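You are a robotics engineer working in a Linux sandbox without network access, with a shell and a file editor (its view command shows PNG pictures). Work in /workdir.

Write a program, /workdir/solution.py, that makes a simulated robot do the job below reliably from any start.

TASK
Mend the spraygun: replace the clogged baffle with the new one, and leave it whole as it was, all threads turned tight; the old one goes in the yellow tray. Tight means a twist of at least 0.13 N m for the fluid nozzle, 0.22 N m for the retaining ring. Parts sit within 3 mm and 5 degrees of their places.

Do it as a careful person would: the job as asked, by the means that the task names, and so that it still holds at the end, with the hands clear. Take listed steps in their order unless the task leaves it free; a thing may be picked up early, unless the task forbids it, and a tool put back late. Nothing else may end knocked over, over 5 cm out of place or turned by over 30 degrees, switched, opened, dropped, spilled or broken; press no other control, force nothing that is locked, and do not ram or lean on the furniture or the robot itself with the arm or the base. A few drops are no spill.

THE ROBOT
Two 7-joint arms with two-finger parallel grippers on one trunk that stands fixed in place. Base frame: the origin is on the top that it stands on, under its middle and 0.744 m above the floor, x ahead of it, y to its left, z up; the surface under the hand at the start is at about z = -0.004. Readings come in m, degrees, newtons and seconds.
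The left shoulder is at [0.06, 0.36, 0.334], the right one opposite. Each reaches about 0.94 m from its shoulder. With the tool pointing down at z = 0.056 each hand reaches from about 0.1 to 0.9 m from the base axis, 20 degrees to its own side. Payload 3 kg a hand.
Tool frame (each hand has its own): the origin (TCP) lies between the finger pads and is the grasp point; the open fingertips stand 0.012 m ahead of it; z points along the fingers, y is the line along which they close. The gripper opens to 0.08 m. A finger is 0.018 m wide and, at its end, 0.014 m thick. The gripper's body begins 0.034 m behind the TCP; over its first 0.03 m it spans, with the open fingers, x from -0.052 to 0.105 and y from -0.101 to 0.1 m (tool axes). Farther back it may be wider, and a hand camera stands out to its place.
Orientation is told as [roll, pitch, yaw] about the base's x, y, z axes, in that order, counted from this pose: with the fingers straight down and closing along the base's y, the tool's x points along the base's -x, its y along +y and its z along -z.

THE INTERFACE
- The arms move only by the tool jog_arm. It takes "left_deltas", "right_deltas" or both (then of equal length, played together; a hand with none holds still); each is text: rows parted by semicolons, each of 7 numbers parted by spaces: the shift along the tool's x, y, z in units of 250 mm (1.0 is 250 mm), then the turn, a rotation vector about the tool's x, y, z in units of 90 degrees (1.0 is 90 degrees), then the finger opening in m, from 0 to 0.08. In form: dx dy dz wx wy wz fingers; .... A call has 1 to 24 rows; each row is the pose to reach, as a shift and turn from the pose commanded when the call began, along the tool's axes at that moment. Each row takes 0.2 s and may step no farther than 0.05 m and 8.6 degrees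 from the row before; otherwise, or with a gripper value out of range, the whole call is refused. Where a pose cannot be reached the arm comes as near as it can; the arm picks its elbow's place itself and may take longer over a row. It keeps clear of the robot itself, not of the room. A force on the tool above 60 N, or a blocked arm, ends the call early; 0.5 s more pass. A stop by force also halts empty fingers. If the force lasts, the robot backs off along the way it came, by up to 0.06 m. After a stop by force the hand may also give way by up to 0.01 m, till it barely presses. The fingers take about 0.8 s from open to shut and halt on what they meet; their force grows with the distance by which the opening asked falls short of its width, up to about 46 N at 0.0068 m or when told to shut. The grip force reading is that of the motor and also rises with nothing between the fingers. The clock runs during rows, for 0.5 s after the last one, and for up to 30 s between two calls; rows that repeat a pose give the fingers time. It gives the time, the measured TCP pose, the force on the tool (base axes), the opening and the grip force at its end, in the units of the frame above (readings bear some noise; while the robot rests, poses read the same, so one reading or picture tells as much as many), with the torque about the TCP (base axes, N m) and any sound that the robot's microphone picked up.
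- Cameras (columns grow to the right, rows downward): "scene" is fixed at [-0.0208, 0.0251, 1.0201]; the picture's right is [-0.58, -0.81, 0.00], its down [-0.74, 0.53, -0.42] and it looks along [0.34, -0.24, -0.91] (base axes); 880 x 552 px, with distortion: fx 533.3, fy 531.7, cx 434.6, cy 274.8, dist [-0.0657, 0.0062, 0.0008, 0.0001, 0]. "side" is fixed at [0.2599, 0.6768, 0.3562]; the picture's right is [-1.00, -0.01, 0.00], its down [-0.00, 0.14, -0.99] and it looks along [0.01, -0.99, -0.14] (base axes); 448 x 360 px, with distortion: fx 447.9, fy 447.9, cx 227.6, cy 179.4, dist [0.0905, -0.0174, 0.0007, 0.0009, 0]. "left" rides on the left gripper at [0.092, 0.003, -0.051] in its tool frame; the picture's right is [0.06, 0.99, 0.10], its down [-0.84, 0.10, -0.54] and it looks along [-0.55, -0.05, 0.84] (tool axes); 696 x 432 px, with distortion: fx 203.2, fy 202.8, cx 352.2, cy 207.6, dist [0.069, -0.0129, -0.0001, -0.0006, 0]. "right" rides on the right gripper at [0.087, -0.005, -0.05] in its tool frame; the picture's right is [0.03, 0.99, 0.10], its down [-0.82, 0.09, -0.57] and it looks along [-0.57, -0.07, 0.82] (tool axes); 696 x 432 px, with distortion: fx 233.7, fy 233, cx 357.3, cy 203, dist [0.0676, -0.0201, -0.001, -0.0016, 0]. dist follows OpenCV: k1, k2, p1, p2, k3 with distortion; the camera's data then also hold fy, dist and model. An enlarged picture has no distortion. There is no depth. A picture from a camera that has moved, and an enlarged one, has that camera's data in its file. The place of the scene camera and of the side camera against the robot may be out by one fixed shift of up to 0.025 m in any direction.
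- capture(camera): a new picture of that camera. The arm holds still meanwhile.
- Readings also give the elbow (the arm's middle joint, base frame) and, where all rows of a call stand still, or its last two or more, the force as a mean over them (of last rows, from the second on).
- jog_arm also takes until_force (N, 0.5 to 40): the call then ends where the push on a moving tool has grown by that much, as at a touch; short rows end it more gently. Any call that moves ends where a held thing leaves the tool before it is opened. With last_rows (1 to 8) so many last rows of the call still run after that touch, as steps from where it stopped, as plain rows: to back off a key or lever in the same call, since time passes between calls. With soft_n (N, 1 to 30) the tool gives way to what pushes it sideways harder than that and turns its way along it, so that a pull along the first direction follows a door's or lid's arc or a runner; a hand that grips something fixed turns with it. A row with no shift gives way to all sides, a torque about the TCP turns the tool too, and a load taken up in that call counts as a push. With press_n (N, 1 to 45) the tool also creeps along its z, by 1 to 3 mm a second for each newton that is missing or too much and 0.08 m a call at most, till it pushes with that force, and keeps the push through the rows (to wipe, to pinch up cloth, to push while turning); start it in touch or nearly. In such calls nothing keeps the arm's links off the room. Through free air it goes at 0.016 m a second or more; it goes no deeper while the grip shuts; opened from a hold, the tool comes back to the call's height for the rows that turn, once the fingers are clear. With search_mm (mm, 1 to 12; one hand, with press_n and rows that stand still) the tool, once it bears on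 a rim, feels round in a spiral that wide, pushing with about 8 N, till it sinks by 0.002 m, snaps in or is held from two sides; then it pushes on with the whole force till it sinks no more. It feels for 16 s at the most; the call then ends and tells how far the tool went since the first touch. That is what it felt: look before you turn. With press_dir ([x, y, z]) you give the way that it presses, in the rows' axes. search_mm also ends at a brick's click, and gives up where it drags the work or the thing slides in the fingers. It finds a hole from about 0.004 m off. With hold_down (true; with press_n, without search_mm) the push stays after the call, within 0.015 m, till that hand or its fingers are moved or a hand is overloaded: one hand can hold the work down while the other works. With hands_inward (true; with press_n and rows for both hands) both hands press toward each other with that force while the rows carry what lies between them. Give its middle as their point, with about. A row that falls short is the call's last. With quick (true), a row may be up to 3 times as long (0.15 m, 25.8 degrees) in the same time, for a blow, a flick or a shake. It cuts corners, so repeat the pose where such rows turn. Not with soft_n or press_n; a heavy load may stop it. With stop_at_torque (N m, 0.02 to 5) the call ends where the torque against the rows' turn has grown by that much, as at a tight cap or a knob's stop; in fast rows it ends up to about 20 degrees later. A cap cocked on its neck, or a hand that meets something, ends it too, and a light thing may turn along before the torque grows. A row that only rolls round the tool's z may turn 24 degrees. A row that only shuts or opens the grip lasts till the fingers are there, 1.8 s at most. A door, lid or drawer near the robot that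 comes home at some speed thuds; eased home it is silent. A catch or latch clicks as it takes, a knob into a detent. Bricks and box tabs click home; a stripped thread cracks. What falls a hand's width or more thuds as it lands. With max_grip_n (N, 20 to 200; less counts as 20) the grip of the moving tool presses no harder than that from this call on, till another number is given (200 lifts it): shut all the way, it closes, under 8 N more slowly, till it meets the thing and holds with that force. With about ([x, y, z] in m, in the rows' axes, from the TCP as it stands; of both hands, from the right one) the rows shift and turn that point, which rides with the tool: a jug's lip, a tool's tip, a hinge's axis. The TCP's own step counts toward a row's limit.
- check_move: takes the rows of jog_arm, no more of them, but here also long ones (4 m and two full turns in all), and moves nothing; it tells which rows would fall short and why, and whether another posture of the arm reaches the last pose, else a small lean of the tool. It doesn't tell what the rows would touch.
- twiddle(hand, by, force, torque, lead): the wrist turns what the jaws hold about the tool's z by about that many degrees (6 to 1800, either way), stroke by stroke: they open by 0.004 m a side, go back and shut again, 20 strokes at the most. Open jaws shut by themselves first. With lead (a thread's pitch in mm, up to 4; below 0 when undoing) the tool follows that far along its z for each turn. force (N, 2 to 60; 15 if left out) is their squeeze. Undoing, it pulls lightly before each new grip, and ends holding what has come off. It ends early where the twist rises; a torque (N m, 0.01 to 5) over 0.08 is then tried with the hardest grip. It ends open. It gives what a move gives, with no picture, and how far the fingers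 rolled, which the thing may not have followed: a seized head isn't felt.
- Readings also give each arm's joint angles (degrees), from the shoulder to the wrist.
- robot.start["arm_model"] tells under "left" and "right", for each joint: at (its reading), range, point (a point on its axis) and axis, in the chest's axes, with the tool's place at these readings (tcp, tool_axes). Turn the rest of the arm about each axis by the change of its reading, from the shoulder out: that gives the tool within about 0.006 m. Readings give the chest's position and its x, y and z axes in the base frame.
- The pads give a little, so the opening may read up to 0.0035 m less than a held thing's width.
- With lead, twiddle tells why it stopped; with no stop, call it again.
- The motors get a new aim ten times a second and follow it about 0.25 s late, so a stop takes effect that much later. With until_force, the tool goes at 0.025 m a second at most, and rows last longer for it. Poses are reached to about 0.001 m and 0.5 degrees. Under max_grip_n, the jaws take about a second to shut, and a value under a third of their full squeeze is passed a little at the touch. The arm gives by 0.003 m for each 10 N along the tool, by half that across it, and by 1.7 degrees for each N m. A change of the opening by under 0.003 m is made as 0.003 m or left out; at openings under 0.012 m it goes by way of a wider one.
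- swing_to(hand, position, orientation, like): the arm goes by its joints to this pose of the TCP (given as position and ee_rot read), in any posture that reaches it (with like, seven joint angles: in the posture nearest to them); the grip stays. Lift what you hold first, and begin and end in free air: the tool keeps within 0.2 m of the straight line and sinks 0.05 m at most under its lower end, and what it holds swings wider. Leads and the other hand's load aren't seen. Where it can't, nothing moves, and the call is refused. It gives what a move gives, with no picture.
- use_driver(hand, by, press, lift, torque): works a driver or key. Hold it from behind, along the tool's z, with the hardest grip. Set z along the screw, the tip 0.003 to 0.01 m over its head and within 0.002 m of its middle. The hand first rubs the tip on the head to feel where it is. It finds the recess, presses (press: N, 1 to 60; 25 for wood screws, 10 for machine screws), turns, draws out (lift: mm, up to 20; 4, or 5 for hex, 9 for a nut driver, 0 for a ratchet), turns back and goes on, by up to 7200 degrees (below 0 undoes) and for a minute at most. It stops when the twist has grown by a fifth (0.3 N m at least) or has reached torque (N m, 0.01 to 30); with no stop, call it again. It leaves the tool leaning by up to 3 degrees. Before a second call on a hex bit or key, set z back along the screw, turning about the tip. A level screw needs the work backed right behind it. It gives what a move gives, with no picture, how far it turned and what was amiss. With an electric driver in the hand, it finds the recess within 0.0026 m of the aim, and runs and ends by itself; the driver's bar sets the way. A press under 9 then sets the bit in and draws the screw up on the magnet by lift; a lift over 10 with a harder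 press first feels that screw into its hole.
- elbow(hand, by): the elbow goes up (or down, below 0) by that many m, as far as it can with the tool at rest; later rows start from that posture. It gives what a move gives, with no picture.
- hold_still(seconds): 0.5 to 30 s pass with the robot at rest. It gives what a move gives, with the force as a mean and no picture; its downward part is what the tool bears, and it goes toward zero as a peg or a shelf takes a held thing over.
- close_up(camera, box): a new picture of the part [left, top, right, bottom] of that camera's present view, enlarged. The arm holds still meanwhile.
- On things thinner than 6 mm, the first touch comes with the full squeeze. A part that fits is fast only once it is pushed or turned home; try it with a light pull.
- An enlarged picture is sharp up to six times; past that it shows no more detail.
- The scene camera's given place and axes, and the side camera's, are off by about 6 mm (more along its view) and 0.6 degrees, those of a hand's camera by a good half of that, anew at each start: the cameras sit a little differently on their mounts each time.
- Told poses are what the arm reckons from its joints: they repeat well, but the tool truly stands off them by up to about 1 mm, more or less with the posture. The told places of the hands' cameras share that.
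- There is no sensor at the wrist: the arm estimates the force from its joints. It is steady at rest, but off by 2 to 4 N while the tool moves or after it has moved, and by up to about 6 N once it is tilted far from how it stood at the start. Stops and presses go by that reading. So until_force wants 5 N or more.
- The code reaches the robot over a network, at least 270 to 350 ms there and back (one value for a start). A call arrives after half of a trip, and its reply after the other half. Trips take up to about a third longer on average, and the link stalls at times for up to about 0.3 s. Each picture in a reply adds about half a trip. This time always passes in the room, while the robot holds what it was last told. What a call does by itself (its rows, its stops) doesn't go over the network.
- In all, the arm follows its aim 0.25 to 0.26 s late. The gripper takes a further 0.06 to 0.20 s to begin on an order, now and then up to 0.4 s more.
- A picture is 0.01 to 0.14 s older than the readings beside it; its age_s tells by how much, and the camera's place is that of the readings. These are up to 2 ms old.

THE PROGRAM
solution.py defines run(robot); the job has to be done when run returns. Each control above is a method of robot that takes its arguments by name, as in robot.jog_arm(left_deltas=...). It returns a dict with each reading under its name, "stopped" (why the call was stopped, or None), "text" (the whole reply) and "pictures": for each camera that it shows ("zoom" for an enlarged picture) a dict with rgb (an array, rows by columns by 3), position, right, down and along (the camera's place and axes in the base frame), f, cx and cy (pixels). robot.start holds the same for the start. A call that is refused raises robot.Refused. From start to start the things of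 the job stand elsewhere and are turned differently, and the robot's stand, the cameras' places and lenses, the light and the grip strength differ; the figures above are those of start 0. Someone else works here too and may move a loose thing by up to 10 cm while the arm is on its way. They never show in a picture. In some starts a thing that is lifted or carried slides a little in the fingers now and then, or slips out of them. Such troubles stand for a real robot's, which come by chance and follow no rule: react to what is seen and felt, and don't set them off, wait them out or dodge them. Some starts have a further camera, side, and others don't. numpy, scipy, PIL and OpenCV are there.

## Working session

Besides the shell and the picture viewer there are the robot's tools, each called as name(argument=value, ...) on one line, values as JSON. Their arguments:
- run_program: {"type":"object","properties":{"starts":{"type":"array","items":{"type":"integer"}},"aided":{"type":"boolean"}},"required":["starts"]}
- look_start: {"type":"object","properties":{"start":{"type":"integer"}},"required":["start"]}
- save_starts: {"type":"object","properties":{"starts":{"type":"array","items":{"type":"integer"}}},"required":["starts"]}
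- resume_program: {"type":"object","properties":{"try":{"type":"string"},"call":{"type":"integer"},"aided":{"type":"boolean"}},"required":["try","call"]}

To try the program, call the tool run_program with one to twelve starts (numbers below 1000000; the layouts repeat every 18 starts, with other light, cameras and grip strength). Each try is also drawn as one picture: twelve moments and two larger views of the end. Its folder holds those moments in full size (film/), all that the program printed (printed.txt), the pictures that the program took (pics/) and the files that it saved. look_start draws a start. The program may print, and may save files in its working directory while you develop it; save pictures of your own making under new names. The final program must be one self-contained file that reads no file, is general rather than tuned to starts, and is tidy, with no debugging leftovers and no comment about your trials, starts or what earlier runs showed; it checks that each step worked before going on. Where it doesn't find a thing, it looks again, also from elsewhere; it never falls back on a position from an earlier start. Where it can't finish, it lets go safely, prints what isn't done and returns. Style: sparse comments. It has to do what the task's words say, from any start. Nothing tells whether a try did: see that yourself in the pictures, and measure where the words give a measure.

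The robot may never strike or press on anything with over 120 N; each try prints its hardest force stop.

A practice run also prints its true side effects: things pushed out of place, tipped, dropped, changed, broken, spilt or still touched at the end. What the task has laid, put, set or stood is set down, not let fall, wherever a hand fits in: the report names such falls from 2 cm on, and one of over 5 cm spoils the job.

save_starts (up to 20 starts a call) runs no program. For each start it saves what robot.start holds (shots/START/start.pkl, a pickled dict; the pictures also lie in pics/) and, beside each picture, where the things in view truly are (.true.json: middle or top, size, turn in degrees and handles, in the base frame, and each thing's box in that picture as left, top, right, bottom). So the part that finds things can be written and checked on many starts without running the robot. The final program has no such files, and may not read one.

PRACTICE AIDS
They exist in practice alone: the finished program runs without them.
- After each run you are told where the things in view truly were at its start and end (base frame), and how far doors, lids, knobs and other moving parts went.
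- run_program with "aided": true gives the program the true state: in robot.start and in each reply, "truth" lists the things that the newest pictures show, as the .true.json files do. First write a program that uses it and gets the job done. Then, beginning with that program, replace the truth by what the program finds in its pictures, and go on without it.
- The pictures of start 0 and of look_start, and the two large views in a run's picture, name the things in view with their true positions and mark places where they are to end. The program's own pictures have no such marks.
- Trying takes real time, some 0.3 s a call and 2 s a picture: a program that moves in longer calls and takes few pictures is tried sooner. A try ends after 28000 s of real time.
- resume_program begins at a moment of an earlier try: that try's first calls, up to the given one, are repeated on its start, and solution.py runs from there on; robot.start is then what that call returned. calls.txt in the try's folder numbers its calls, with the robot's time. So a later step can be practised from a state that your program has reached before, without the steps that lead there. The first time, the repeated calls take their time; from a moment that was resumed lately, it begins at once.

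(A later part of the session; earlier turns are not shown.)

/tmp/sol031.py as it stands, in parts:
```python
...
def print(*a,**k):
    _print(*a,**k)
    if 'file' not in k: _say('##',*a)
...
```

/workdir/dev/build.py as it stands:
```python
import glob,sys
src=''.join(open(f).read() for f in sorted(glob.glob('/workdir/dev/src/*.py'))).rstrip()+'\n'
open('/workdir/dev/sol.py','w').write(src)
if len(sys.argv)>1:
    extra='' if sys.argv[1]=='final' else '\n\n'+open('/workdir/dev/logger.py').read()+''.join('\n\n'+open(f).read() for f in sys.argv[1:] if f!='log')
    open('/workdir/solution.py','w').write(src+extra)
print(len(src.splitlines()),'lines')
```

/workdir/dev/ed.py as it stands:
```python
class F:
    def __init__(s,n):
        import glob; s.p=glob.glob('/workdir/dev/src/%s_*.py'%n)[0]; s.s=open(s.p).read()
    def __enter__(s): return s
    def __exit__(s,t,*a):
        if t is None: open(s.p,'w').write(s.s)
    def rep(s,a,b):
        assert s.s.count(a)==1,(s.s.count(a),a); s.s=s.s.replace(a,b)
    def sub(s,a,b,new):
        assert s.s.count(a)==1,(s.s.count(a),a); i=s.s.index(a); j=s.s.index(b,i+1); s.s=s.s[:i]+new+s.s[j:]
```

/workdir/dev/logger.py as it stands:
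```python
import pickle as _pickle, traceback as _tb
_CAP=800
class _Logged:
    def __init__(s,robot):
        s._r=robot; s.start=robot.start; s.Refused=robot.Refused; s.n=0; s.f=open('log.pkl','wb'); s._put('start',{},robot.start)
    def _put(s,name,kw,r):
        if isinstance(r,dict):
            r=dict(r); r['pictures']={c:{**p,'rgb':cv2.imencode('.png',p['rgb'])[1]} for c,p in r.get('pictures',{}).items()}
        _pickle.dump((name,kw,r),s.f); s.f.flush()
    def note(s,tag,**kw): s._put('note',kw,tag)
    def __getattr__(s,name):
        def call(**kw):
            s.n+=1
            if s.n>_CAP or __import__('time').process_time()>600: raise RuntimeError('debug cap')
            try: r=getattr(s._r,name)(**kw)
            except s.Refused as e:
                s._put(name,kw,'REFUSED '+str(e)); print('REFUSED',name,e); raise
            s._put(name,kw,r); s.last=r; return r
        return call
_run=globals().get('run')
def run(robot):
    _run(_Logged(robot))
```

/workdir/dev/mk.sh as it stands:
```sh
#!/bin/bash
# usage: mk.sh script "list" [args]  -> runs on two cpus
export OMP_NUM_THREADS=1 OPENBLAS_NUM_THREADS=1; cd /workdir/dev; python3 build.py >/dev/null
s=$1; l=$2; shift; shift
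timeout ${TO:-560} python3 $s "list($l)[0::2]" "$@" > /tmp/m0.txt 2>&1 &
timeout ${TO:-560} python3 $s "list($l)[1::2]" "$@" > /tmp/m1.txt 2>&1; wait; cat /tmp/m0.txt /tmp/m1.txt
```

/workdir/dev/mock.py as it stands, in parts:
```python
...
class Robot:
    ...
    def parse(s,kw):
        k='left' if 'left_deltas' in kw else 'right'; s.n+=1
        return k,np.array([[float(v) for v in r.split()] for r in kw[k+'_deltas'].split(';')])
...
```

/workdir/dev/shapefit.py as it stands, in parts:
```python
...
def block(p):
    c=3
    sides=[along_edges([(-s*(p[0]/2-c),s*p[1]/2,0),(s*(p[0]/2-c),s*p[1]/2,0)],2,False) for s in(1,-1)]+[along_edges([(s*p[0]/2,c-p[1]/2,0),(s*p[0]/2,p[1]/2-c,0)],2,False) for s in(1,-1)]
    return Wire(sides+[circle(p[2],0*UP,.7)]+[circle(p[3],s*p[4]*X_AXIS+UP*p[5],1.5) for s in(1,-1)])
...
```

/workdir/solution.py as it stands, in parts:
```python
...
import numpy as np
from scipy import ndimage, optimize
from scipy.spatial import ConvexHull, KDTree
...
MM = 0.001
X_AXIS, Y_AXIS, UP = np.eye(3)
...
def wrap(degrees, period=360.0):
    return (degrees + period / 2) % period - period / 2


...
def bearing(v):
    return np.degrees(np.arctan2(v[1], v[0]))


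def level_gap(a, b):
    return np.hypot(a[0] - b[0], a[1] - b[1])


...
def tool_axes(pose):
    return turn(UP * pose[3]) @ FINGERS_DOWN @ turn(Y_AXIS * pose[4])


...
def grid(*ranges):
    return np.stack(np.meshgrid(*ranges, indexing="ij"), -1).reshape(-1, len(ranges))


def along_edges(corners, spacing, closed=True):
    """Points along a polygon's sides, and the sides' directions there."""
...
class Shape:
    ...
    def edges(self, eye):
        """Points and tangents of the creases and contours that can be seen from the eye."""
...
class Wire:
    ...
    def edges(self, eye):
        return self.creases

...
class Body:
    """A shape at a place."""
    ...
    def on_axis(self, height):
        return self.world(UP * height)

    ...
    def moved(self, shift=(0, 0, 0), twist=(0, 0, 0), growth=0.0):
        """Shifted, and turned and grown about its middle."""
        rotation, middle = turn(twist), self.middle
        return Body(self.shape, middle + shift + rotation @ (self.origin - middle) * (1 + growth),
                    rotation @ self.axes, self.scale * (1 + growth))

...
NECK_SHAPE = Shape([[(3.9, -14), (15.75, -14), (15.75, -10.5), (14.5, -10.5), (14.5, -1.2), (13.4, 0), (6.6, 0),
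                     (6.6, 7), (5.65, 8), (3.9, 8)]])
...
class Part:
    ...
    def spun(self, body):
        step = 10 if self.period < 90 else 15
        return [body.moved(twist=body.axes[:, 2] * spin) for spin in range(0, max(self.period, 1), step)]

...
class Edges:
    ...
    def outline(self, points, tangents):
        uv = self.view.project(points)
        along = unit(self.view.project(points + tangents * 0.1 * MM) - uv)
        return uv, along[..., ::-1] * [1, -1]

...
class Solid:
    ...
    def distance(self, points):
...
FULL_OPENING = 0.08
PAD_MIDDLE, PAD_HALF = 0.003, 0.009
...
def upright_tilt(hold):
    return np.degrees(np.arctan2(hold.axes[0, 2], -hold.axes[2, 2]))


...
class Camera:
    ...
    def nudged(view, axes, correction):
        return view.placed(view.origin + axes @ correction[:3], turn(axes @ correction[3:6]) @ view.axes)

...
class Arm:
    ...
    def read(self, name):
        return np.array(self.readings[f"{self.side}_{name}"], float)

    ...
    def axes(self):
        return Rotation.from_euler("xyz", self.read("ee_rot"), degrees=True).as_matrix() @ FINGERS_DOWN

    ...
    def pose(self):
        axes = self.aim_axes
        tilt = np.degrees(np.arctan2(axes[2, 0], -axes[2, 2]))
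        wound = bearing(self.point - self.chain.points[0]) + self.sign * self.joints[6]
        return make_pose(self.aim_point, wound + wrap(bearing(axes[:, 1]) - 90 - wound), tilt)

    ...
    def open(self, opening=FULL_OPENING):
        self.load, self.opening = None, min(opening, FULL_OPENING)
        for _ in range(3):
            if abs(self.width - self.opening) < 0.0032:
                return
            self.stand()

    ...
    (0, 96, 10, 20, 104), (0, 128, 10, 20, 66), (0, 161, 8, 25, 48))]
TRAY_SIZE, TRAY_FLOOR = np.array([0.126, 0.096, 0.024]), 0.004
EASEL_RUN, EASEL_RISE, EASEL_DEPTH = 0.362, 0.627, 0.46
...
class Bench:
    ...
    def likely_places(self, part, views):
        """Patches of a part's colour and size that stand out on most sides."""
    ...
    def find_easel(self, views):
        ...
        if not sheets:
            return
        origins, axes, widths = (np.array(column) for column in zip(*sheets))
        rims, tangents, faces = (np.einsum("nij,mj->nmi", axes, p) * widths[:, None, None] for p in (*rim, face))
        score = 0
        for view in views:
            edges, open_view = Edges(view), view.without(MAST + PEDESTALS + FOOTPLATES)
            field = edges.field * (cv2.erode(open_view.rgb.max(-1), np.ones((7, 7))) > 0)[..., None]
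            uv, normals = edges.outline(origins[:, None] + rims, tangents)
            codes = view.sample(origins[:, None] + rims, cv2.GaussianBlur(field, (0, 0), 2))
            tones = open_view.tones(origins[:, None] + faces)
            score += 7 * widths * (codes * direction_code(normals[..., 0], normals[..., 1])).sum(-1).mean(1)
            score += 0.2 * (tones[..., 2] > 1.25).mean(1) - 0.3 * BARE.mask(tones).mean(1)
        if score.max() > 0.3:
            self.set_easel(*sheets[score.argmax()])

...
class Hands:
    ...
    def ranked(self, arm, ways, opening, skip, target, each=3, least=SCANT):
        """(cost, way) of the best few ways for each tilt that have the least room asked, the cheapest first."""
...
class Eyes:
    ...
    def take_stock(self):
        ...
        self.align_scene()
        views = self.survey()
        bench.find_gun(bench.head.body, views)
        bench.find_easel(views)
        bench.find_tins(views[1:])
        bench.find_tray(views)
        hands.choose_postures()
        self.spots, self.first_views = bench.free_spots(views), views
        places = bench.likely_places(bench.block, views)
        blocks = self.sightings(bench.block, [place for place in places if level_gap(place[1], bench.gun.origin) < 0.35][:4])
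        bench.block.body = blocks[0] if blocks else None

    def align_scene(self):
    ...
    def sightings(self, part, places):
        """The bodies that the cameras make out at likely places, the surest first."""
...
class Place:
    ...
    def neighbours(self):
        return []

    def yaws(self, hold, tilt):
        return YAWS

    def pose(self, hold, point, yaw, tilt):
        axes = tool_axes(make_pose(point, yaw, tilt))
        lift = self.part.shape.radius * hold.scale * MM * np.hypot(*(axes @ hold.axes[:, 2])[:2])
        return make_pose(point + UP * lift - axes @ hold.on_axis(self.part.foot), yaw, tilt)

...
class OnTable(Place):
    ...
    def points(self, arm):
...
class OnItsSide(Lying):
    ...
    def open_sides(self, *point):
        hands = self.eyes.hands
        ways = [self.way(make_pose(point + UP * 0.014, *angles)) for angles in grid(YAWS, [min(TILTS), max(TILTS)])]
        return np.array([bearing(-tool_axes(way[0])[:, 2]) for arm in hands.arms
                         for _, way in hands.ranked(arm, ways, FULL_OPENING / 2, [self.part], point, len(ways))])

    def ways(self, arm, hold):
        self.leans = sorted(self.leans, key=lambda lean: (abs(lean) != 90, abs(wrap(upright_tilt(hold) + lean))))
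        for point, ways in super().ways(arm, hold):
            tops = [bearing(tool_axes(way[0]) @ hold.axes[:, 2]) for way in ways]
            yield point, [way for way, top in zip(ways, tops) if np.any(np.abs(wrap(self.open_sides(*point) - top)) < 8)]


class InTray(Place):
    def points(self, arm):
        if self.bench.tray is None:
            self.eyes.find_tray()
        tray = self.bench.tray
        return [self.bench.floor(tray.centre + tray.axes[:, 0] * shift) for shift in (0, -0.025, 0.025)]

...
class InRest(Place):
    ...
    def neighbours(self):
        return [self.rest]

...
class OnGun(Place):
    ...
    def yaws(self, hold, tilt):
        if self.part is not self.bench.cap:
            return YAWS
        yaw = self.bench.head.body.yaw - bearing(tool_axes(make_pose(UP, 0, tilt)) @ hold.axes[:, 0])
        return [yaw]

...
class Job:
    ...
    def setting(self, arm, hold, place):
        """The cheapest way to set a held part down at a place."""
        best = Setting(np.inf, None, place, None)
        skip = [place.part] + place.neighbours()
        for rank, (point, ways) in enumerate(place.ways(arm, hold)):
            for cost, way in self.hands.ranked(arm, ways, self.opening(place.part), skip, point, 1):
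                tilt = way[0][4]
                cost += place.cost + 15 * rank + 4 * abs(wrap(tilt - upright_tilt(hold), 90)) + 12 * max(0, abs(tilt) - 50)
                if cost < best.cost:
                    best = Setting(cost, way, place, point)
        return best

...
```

```bash
cd /workdir; sed -n '1,/^class Arm/p' dev/src/d_arm.py
```

```text
# ---------------------------------------------------------------- the robot

class Solid:
    """An obstacle: a box whose upright corners may be rounded, or only its wall, with padding all round."""

    def __init__(self, centre, half, axes=None, corner=0.0, wall=None, padding=0.0):
        self.centre, self.half = np.array(centre, float), np.array(half, float)
        self.axes = np.eye(3) if axes is None else axes
        self.corner, self.wall, self.padding = corner, wall, padding

    @classmethod
    def between(cls, low, high, origin=(0, 0, 0), axes=None, scale=1.0, corner=0.0):
        low, high = np.array(low) * scale, np.array(high) * scale
        axes = np.eye(3) if axes is None else axes
        return cls(origin + axes @ (low + high) / 2, (high - low) / 2, axes, corner * scale)

    @classmethod
    def post(cls, foot, radius, height, axes=None):
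        return cls.between((-radius, -radius, 0), (radius, radius, height), foot, axes, corner=radius)

    @classmethod
    def rod(cls, a, b, radius):
        return cls((a + b) / 2, X_AXIS * np.linalg.norm(b - a) / 2, np.linalg.svd([b - a])[2].T, padding=radius)

    def carried(self, point, axes):
        return Solid(point + axes @ self.centre, self.half, axes @ self.axes, self.corner)

    def filling(self):
        points = self.centre + grid(*[np.linspace(-1, 1, 11)] * 3) * (self.half + self.padding) @ self.axes.T
        return points[self.contains(points)]

    def contains(self, points):
        return self.distance(points) < 0.4 * MM

    def distance(self, points):
        out = np.abs((points - self.centre) @ self.axes) - self.half
        a, b, up = out[..., 0] + self.corner, out[..., 1] + self.corner, out[..., 2]
        side = np.hypot(np.maximum(a, 0), np.maximum(b, 0)) + np.minimum(np.maximum(a, b), 0) - self.corner
        if self.wall:
            side = np.abs(side + self.wall / 2) - self.wall / 2
        return np.hypot(np.maximum(side, 0), np.maximum(up, 0)) + np.minimum(np.maximum(side, up), 0) - self.padding


def box_skin(low, high, spacing, taper=1.0):
    points = grid(*(np.linspace(a, b, 2 + int((b - a) / spacing)) for a, b in zip(low, high)))
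    points = points[np.any(np.isclose(points, low) | np.isclose(points, high), axis=1)]
    points[:, 0] *= np.interp(points[:, 2], (low[2], high[2]), (1, taper))
    return points


FULL_OPENING = 0.08
PAD_MIDDLE, PAD_HALF = 0.003, 0.009
FINGER_SKIN = MM * np.vstack([box_skin((-9, 0, -5), (9, 14, 12), 5), box_skin((-10, 10, -18), (10, 21, -10), 8),
                              box_skin((-11, 10, -34), (11, 26, -22), 8)])
HAND_SKIN = MM * np.vstack([
    box_skin((-30, -102, -109), (30, 102, -34), 11, taper=0.65), box_skin((-36, 30, -142), (36, 90, -112), 21),
    box_skin((-6, -104, -126), (6, -44, -110), 21), box_skin((-53, -17, -82), (-35, 17, -45), 13),
    *(circle(44, UP * z, 18)[0] for z in (-112, -135, -160)), np.linspace((38, 0, -88), (74, 0, -72), 5),
    *(along_edges([(96, y, -47), (113, y, -69), (89, y, -86), (73, y, -63)], 7)[0] for y in (-15, 0, 15))])
MAST = [Solid.post((0, 0, -0.02), 0.055, 0.062), Solid.post((0, 0, 0.04), 0.047, 0.05),
        Solid.between((-0.108, -0.029, 0.085), (0.076, 0.029, 0.11)),
        Solid.post((-0.002, 0, 0.1), 0.02, 1.0, turn(Y_AXIS * -10.5))]
PEDESTALS = [solid for y in (0.36, -0.36) for solid in (
    Solid.between((-0.1, y - 0.095, -0.02), (0.135, y + 0.095, 0.04), corner=0.05),
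    Solid.between((-0.085, y - 0.075, 0.0), (0.13, y + 0.075, 0.15), corner=0.06),
    Solid.post((0.06, y, 0.15), 0.07, 0.1), Solid.post((0.06, y, 0.25), 0.09, 0.16))]
KEPT_CLEAR = [Solid.post((0.06, y, 0.04), 0.099, 0.37) for y in (0.36, -0.36)]
FOOTPLATES = [Solid.between((-0.102, y - 0.097, -0.02), (0.162, y + 0.097, 0.003)) for y in (0.36, -0.36)]


def finger_skin(opening):
    one = FINGER_SKIN + Y_AXIS * opening / 2
    return np.vstack([one, one * [1, -1, 1]])


def finger_solids(opening):
    return [Solid((0, side * (opening / 2 + y), z), half) for side in (-1, 1)
            for y, z, half in ((0.007, 0.003, (0.009, 0.007, 0.0092)), (0.017, -0.02, (0.01, 0.009, 0.015)))]


def squared_up(hold):
    """A body in the tool's frame, as the jaws centre it."""
    hold = hold.moved(twist=np.degrees(np.cross(hold.axes[:, 2], unit(hold.axes[:, 2] * [1, 0, 1]))))
    return hold.moved(-Y_AXIS * hold.middle[1])


def in_frame(body, point, axes):
    return Body(body.shape, axes.T @ (body.origin - point), axes.T @ body.axes, body.scale)


def hold_at(body, point, axes):
    return squared_up(in_frame(body, point, axes))


def upright_tilt(hold):
    return np.degrees(np.arctan2(hold.axes[0, 2], -hold.axes[2, 2]))


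Posture = namedtuple("Posture", "q spare miss links")


class Chain:
    """An arm's kinematics."""

    STRETCHED, STRAIGHT = 42, 30
    RADII = np.array([0.06, 0.06, 0.058, 0.058, 0.042, 0.052, 0.05])

    def __init__(self, model, chest, sign):
        self.sign = sign
        self.at, self.limits = np.array(model["at"]), np.array(model["range"])
        self.points, self.axes = np.array(model["point"]) + chest, unit(np.array(model["axis"]))
        self.tcp, self.tool = np.array(model["tcp"]) + chest, np.array(model["tool_axes"]).T

    def forward(self, q):
        """Joint points, joint axes, the TCP and the tool's axes."""
        rotation, shift = np.eye(3), np.zeros(3)
        points, axes = np.empty((7, 3)), np.empty((7, 3))
        for i in range(7):
            points[i], axes[i] = rotation @ self.points[i] + shift, rotation @ self.axes[i]
            step = turn(axes[i] * (q[i] - self.at[i]))
            rotation, shift = step @ rotation, step @ (shift - points[i]) + points[i]
        return points, axes, rotation @ self.tcp + shift, rotation @ self.tool

    def easy_yaw(self, point):
        """The yaw that leaves the wrist in the middle of its range."""
        return bearing(point[:3] - self.points[0]) + self.sign * self.limits[6].mean()

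    @staticmethod
    def error(pose, state):
        return np.r_[pose[:3] - state[2], 0.2 * cv2.Rodrigues(tool_axes(pose) @ state[3].T)[0].ravel()]

    def step(self, q, state, error):
        points, axes, tcp, _ = state
        jacobian = np.radians(np.vstack([np.cross(axes, tcp - points).T, 0.2 * axes.T]))
        goal, free = q, np.ones(7, bool)
        while True:
            part = jacobian * free
            wanted = goal + part.T @ np.linalg.solve(part @ part.T + 1e-8 * np.eye(6), error - jacobian @ (goal - q))
            goal = np.clip(wanted, *self.limits.T)
            if np.all(goal == wanted):
                return q + (goal - q) / max(1, np.abs(goal - q).max() / 25)
            free &= goal == wanted

    def trace(self, q, poses):
        """Follows poses with the least turning of the joints, as the robot does."""
        postures, state = [], self.forward(q)
        for pose in poses:
            error = self.error(pose, state)
            for _ in range(4):
                q = self.step(q, state, error)
                state = self.forward(q)
                error = self.error(pose, state)
                if np.linalg.norm(error) < 0.002:
                    break
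            spare = min((q - self.limits[:, 0]).min(), (self.limits[:, 1] - q).min(), (q[3] - self.STRETCHED) / 4)
            miss = max(0, np.linalg.norm(error) - 0.002, (self.STRAIGHT - q[3]) * MM)
            postures.append(Posture(q, spare, miss, self.links(*state)))
        return postures

    def upright(self, pose, swivel=0):
        """The posture for a high pose that has the elbow over the arm, or swivelled to one side."""
        azimuth = bearing(pose[:3] - self.points[0])
        q = np.array([swivel - self.sign * azimuth, -25, -swivel, 128, 0, 77, self.sign * (pose[3] - azimuth)])
        return self.trace(q, [pose] * 3)[-1]

    def links(self, points, axes, tcp, tool):
        """The ends of rods that cover the arm, from the shoulder to the hand."""
        shoulder, upper, elbow, wrist = points[[0, 2, 3, 5]]
        back, side = axes[4] * np.sign(axes[4] @ (elbow - wrist)), -self.sign * axes[5]
        return np.array([(shoulder - 0.07 * axes[1], shoulder + 0.07 * axes[1]), (shoulder, upper),
                         (elbow - 0.06 * axes[3], elbow + 0.06 * axes[3]), (wrist + 0.31 * back, wrist + 0.18 * back),
                         (wrist + 0.18 * back + 0.05 * side, wrist + 0.085 * side), (wrist, wrist + 0.08 * side),
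                         (tcp - 0.24 * tool[:, 2], tcp - 0.15 * tool[:, 2])])


class Camera:
    """A camera, with a correction (a shift and a turn in its own axes) of the place that is told for it."""

    def __init__(self, robot, name):
        self.robot, self.name = robot, name
        self.first = View.of(robot.start["pictures"][name])
        self.correction = np.zeros(6)
        self.grey = np.full(3, 128.0)

    def told(self):
        return self.first

    @staticmethod
    def nudged(view, axes, correction):
        return view.placed(view.origin + axes @ correction[:3], turn(axes @ correction[3:6]) @ view.axes)

    def corrected(self, view):
        view = self.nudged(view, self.told().axes, self.correction)
        view.grey = self.grey
        return view

    def capture(self):
        return self.corrected(View.of(self.robot.capture(camera=self.name)["pictures"][self.name]))

    def close_up(self, point, half):
        """An enlarged view of what lies round a point, or None if that is out of sight."""
        view = self.corrected(self.told())
        if not view.shows(point, 3):
            return None
        along = unit(point - view.origin)
        across = unit(np.cross(along, view.axes[:, :2].T))
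        uv = view.project(point + half * np.vstack([across, -across]))
        low = np.clip(np.floor(uv.min(0)), 0, view.size - 17)
        high = np.clip(np.ceil(uv.max(0)), low + 16, view.size)
        box = [int(v) for v in (*low, *high)]
        return self.corrected(View.of(self.robot.close_up(camera=self.name, box=box)["pictures"]["zoom"]))


class HandCamera(Camera):
    def __init__(self, robot, arm):
        super().__init__(robot, arm.side)
        self.arm = arm
        self.mount = self.in_tool_frame(self.first)

    def in_tool_frame(self, view):
        return view.placed(self.arm.axes.T @ (view.origin - self.arm.point), self.arm.axes.T @ view.axes)

    def told_at(self, point, axes):
        return self.mount.placed(point + axes @ self.mount.origin, axes @ self.mount.axes)

    def told(self):
        return self.told_at(self.arm.point, self.arm.axes)

    def sight_pads(self):
        """Shifts the camera till it sees the finger pads where they are; gives the sightings."""
        arm, axes = self.arm, self.told().axes
        pads = [Body(shape, arm.point + arm.axes[:, 1] * side * arm.width / 2, arm.axes)
                for side, shape in PAD_SHAPES.items()]
        views = [self.close_up(pad.middle, 0.03).facing(pad.middle, 0.03, 0.25 * MM) for pad in pads]
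        edges = [Edges(view, contrast=0.05) for view in views]

        def scene(x):
            return [(e, self.nudged(view, axes, np.r_[x, 0, 0, 0]), pad) for e, view, pad in zip(edges, views, pads)]

        def support(shift):
            return sum(e.support(pad.moved(-axes @ shift)) for e, pad in zip(rough, pads))

        rough = [Edges(view.facing(pad.middle, 0.03, 0.5 * MM), contrast=0.1) for view, pad in zip(views, pads)]
        shifts = [axes.T @ (pad.origin - body.origin) for e, pad in zip(rough, pads) for _, body, _ in e.search(
            [pad.moved(e.view.axes[:, 2] * depth) for depth in np.arange(-0.016, 0.017, 0.001)], 0.013)]
        self.correction[:3] += refine(scene, [0.01] * 3, start=max(shifts, key=support))
        return [(e, e.view, axes, pad) for e, pad in zip(edges, pads) if e.support(pad) > 0.35]


class Arm:
```

```bash
cd /workdir; grep -n -A12 "def drag(" dev/src/g_job.py; python3 dev/build.py final; awk 'length>120{print FILENAME": "FNR": "length}' solution.py; python3 - <<'EOF'
import ast,re,collections
src=open('/workdir/solution.py').read(); t=ast.parse(src)
names=collections.Counter(re.findall(r'[A-Za-z_][A-Za-z_0-9]*',src))
defs=set()
for n in ast.walk(t):
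    if isinstance(n,(ast.FunctionDef,ast.ClassDef)): defs.add(n.name)
    if isinstance(n,ast.Name) and isinstance(n.ctx,ast.Store): defs.add(n.id)
    if isinstance(n,ast.Attribute) and isinstance(n.ctx,ast.Store): defs.add(n.attr)
    if isinstance(n,ast.alias): defs.add(n.asname or n.name)
print('once:',[d for d in defs if names[d]==1])
for f in ast.walk(t):
    if isinstance(f,ast.FunctionDef):
        st={n.id for n in ast.walk(f) if isinstance(n,ast.Name) and isinstance(n.ctx,ast.Store)}|{a.arg for a in f.args.args}
        ld={n.id for n in ast.walk(f) if isinstance(n,ast.Name) and isinstance(n.ctx,ast.Load)}
        u=st-ld-{'_','self'}
        if u: print(f.name,f.lineno,u)
EOF
grep -n "#" solution.py
```

```text
660:    def drag(self, part):
661-        for _, arm, way in self.drags(part)[:8]:
662-            arm.open()
663-            if self.hands.travel(arm, way):
664-                if arm.ease_to(way[1], 0.005):
665-                    if arm.feel(shifted(way[2], -UP * 0.0035), 0.0015):
666-                        arm.move(shifted(arm.pose, -UP * 0.0012))
667-                    start = arm.pose
668-                    arm.feel(at_height(way[4], start[2]), 0.003, 20)
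669-                    part.body = part.body.moved(arm.pose[:3] - start[:3])
670-                    arm.move(at_height(arm.pose, way[1][2]), way[1], way[0], stride=0.01)
671-                return
672-
2289 lines
solution.py: 326: 123
solution.py: 968: 122
solution.py: 1086: 122
solution.py: 1125: 127
solution.py: 1163: 121
solution.py: 1426: 122
solution.py: 1510: 125
solution.py: 1548: 123
solution.py: 1562: 124
solution.py: 1624: 121
solution.py: 1707: 121
solution.py: 1726: 121
solution.py: 1785: 121
solution.py: 1838: 122
solution.py: 1927: 123
solution.py: 2101: 122
once: ['optimize']
edges 248 {'eye'}
seen 251 {'eye'}
find_easel 1161 {'uv'}
yaws 1693 {'tilt', 'hold'}
points 1789 {'arm'}
points 1819 {'arm'}
confirm 1823 {'point'}
confirm 1856 {'point', 'arm'}
24:# ---------------------------------------------------------------- geometry
167:# ---------------------------------------------------------------- shapes
396:# ---------------------------------------------------------------- fitting shapes to pictures
542:# ---------------------------------------------------------------- the robot
964:# ---------------------------------------------------------------- the bench
1215:# ---------------------------------------------------------------- moving among the things
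1453:# ---------------------------------------------------------------- looking
1680:# ---------------------------------------------------------------- places for a part
1865:# ---------------------------------------------------------------- the job
```

```bash
cd /workdir; awk 'length>120{print FNR": "$0; getline; print "      next: "$0}' solution.py
```

```text
326:                      [along_edges([8.55 * heading(a) + UP * z for z in (11, 21)], 1.2, False) for a in range(15, 360, 30)])
      next: CAP_SHAPE = Shape([[(10, 0), (13.8, 0), (13.8, 2.6), (12.2, 2.6), (12.2, 20.35), (10.85, 21.8), (2.5, 21.8),
968: GUN_BOXES = [((back * MM, -half * MM, low * MM), (front * MM, half * MM, high * MM)) for back, front, half, low, high in (
      next:     (17, 129, 42, 0, 5), (54, 93, 19, 0, 74), (65, 80, 26, 0, 26), (-28, 43, 12, 20, 108), (-53, 0, 9, 45, 122),
1086:                 bodies[:0] = part.spun(Body(part.shape, rest.body.on_axis(rest.shape.high - part.foot), scale=self.scale))
      next:         return [body for body in bodies if not self.on_gun(body)]
1125:         return sorted(((height + 0.5 * sum(other[0] for other in found if other[2] != i and level_gap(other[1], point) < 0.02),
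      next:                         point, i) for height, point, i in found), key=lambda item: -item[0])
1163:         rim = along_edges([(-0.5, 0, 0), (0.5, 0, 0), (0.5, EASEL_RUN, EASEL_RISE), (-0.5, EASEL_RUN, EASEL_RISE)], 0.06)
      next:         face = grid(np.linspace(-0.47, 0.47, 9), np.linspace(0.05, 0.95, 6)) @ [[1, 0, 0], [0, EASEL_RUN, EASEL_RISE]]
1426:                     options += [(cost + extra, arm, way) for cost, way in self.ranked(arm, ways, arm.width, (), point, 1)]
      next:         return min(options, key=lambda option: option[0])[1:]
1510:         blocks = self.sightings(bench.block, [place for place in places if level_gap(place[1], bench.gun.origin) < 0.35][:4])
      next:         bench.block.body = blocks[0] if blocks else None
1548:         for height, sides in ((0.13, (-50, 0, 50)), (0.07, (-100, -70, -40)), (0.07, (0, 20, -20)), (0.07, (100, 70, 40))):
      next:             poses = [make_pose(head.middle + UP * height, arm.chain.easy_yaw(head.middle) + side) for side in sides]
1562:             return [(edges, camera.nudged(view, axes, x), *(pad or [body])) for edges, view, axes, *pad in sightings + pads]
      next: 
1624:         guesses = [part.hold.moved(ray * depth, Y_AXIS * pitch) for depth in (*np.arange(0, 0.6 * within, 0.004), -0.004)
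      next:                    for pitch in (0, -8, 8, -16, 16, -28, 28)]
1707:         return [(point, [self.way(self.pose(hold, point, yaw, tilt)) for tilt in tilts for yaw in self.yaws(hold, tilt)])
      next:                 for point in self.points(arm)]
1726:             cost += 8 * np.maximum(wanted - np.min([solid.distance(spots + UP * height) for solid in solids], axis=0), 0)
      next:         cost += 5 * np.maximum(np.abs(np.linalg.norm((spots - arm.chain.points[0])[:, :2], axis=1) - 0.5) - 0.15, 0)
1785:             yield point, [way for way, top in zip(ways, tops) if np.any(np.abs(wrap(self.open_sides(*point) - top)) < 8)]
      next: 
1838:         top = max([NECK_SHAPE.high] + [other.seat + other.shape.high for other in self.neighbours() if other is not part])
      next:         self.depth = (top - part.seat) * self.bench.scale * MM - self.start
1927:                 cost += place.cost + 15 * rank + 4 * abs(wrap(tilt - upright_tilt(hold), 90)) + 12 * max(0, abs(tilt) - 50)
      next:                 if cost < best.cost:
2101:             fingertip = (-PAD_HALF * np.sign(tilt), side * (FULL_OPENING / 2 + 0.007 + off_middle), PAD_MIDDLE + PAD_HALF)
      next:             point = top - tool_axes(make_pose(top, yaw, tilt)) @ fingertip
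```

```bash
cd /workdir/dev && cp -r src src_v8 && python3 - <<'EOF'
from ed import F
with F('a') as f: f.rep('from scipy import ndimage, optimize','from scipy import ndimage')
with F('b') as f:
    f.rep('''for z in (11, 21)], 1.2, False) for a in range(15, 360, 30)])''','''for z in (11, 21)], 1.2, False)
                      for a in range(15, 360, 30)])''')
with F('e') as f:
    f.sub('GUN_BOXES = ','TRAY_SIZE, TRAY_FLOOR','''GUN_BOXES = [MM * np.array([(back, -half, low), (front, half, high)]) for back, front, half, low, high in (
    (17, 129, 42, 0, 5), (54, 93, 19, 0, 74), (65, 80, 26, 0, 26), (-28, 43, 12, 20, 108), (-53, 0, 9, 45, 122),
    (0, 96, 10, 20, 104), (0, 128, 10, 20, 66), (0, 161, 8, 25, 48))]
''')
    f.rep('''                bodies[:0] = part.spun(Body(part.shape, rest.body.on_axis(rest.shape.high - part.foot), scale=self.scale))
''','''                standing = Body(part.shape, rest.body.on_axis(rest.shape.high - part.foot), scale=self.scale)
                bodies[:0] = part.spun(standing)
''')
    f.rep('''        return sorted(((height + 0.5 * sum(other[0] for other in found if other[2] != i and level_gap(other[1], point) < 0.02),
                        point, i) for height, point, i in found), key=lambda item: -item[0])
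''','''
        def backing(point, i):
            return sum(height for height, other, j in found if j != i and level_gap(other, point) < 0.02)

        return sorted(((height + 0.5 * backing(point, i), point, i) for height, point, i in found),
                      key=lambda item: -item[0])
''')
    f.rep('''        rim = along_edges([(-0.5, 0, 0), (0.5, 0, 0), (0.5, EASEL_RUN, EASEL_RISE), (-0.5, EASEL_RUN, EASEL_RISE)], 0.06)
        face = grid(np.linspace(-0.47, 0.47, 9), np.linspace(0.05, 0.95, 6)) @ [[1, 0, 0], [0, EASEL_RUN, EASEL_RISE]]
''','''        sheet = np.array([X_AXIS, (0, EASEL_RUN, EASEL_RISE)])
        rim = along_edges([(-0.5, 0), (0.5, 0), (0.5, 1), (-0.5, 1)] @ sheet, 0.06)
        face = grid(np.linspace(-0.47, 0.47, 9), np.linspace(0.05, 0.95, 6)) @ sheet
''')
    f.rep('uv, normals = edges.outline(origins','_, normals = edges.outline(origins')
with F('f') as f:
    f.rep('''                    options += [(cost + extra, arm, way) for cost, way in self.ranked(arm, ways, arm.width, (), point, 1)]
''','''                    options += [(cost + extra, arm, way)
                                for cost, way in self.ranked(arm, ways, arm.width, (), point, 1)]
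''')
with F('g') as f:
    f.rep('''        places = bench.likely_places(bench.block, views)
        blocks = self.sightings(bench.block, [place for place in places if level_gap(place[1], bench.gun.origin) < 0.35][:4])
        bench.block.body = blocks[0] if blocks else None
''','''        places = [place for place in bench.likely_places(bench.block, views)
                  if level_gap(place[1], bench.gun.origin) < 0.35]
        bench.block.body = next(iter(self.sightings(bench.block, places[:4])), None)
''')
    f.rep('''        for height, sides in ((0.13, (-50, 0, 50)), (0.07, (-100, -70, -40)), (0.07, (0, 20, -20)), (0.07, (100, 70, 40))):
''','''        for height, *sides in ((0.13, -50, 0, 50), (0.07, -100, -70, -40), (0.07, 0, 20, -20), (0.07, 100, 70, 40)):
''')
    f.rep('''            return [(edges, camera.nudged(view, axes, x), *(pad or [body])) for edges, view, axes, *pad in sightings + pads]
''','''            return [(edges, camera.nudged(view, axes, x), *(pad or [body]))
                    for edges, view, axes, *pad in sightings + pads]
''')
    f.rep('''        guesses = [part.hold.moved(ray * depth, Y_AXIS * pitch) for depth in (*np.arange(0, 0.6 * within, 0.004), -0.004)
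                   for pitch in (0, -8, 8, -16, 16, -28, 28)]
''','''        guesses = [part.hold.moved(ray * depth, Y_AXIS * pitch) for depth, pitch in
                   grid([*np.arange(0, 0.6 * within, 0.004), -0.004], [0, -8, 8, -16, 16, -28, 28])]
''')
    f.rep('''        return [(point, [self.way(self.pose(hold, point, yaw, tilt)) for tilt in tilts for yaw in self.yaws(hold, tilt)])
                for point in self.points(arm)]
''','''        angles = [(yaw, tilt) for tilt in tilts for yaw in self.yaws(hold, tilt)]
        return [(point, [self.way(self.pose(hold, point, *pair)) for pair in angles]) for point in self.points(arm)]
''')
    f.rep('''            cost += 8 * np.maximum(wanted - np.min([solid.distance(spots + UP * height) for solid in solids], axis=0), 0)
''','''            room = np.min([solid.distance(spots + UP * height) for solid in solids], axis=0)
            cost += 8 * np.maximum(wanted - room, 0)
''')
    f.rep('''            tops = [bearing(tool_axes(way[0]) @ hold.axes[:, 2]) for way in ways]
            yield point, [way for way, top in zip(ways, tops) if np.any(np.abs(wrap(self.open_sides(*point) - top)) < 8)]
''','''            tops, sides = [bearing(tool_axes(way[0]) @ hold.axes[:, 2]) for way in ways], self.open_sides(*point)
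            yield point, [way for way, top in zip(ways, tops) if np.any(np.abs(wrap(sides - top)) < 8)]
''')
    f.rep('''        top = max([NECK_SHAPE.high] + [other.seat + other.shape.high for other in self.neighbours() if other is not part])
        self.depth = (top - part.seat) * self.bench.scale * MM - self.start
''','''        tops = [NECK_SHAPE.high] + [other.seat + other.shape.high for other in self.neighbours() if other is not part]
        self.depth = (max(tops) - part.seat) * self.bench.scale * MM - self.start
''')
    f.rep('''                tilt = way[0][4]
                cost += place.cost + 15 * rank + 4 * abs(wrap(tilt - upright_tilt(hold), 90)) + 12 * max(0, abs(tilt) - 50)
''','''                tilt, lean = way[0][4], wrap(way[0][4] - upright_tilt(hold), 90)
                cost += place.cost + 15 * rank + 4 * abs(lean) + 12 * max(0, abs(tilt) - 50)
''')
    f.rep('''            fingertip = (-PAD_HALF * np.sign(tilt), side * (FULL_OPENING / 2 + 0.007 + off_middle), PAD_MIDDLE + PAD_HALF)
''','''            outward = FULL_OPENING / 2 + 0.007 + off_middle
            fingertip = (-PAD_HALF * np.sign(tilt), side * outward, PAD_MIDDLE + PAD_HALF)
''')
EOF
cd /workdir; python3 dev/build.py final; awk 'length>120{print FNR": "length}' solution.py; sed -n '/^CELL = /,/^def plan_grid/p' solution.py; dev/mk.sh mock.py "[0,1,5,6]" | grep -v LIMIT | cut -c1-120; python3 dev/build.py final; tail -5 solution.py
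```

```text
2300 lines
CELL = 0.002
NECK_HEIGHT, BLOCK_HEIGHT, PLATE_HEIGHT = 0.137, 0.014, 0.005
GUN_BOXES = [MM * np.array([(back, -half, low), (front, half, high)]) for back, front, half, low, high in (
    (17, 129, 42, 0, 5), (54, 93, 19, 0, 74), (65, 80, 26, 0, 26), (-28, 43, 12, 20, 108), (-53, 0, 9, 45, 122),
    (0, 96, 10, 20, 104), (0, 128, 10, 20, 66), (0, 161, 8, 25, 48))]
TRAY_SIZE, TRAY_FLOOR = np.array([0.126, 0.096, 0.024]), 0.004
EASEL_RUN, EASEL_RISE, EASEL_DEPTH = 0.362, 0.627, 0.46


def plan_grid(centre, half_x, half_y, z):
0 OK calls 245 40 fails 0 cpu 9  rin:l(-104,0)>OnTable(-60,0) cap:l(-104,0)>OnTable(-120,0) noz:l(-104,0)>InRestnoz(-75,
5 OK calls 296 51 fails 0 cpu 25  rin:r(90,0)>OnTable(104,0) cap:r(90,0)>OnTable(120,0) new:r*(-5,-28)>Elsewhere(89,-28)
1 OK calls 265 43 fails 0 cpu 12  rin:l(-135,0)>OnTable(-120,0) cap:l(-135,0)>OnTable(-119,0) noz:l(-135,0)>InRestnew(-1
6 OK calls 290 49 fails 0 cpu 21  rin:l(-119,0)>OnTable(-105,0) cap:l(-119,0)>OnTable(-105,0) new:l*(-174,-28)>Elsewhere
2300 lines
            print(f"done: {steps.pop(0)[0]}")
    except job.troubles as trouble:
        print(f"stopped: {trouble}")
        print("not done: " + "; ".join(name for name, _ in steps))
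    job.leave()
```

```bash
cd /workdir; python3 dev/build.py dev/debug.py
```

```text
2300 lines
```

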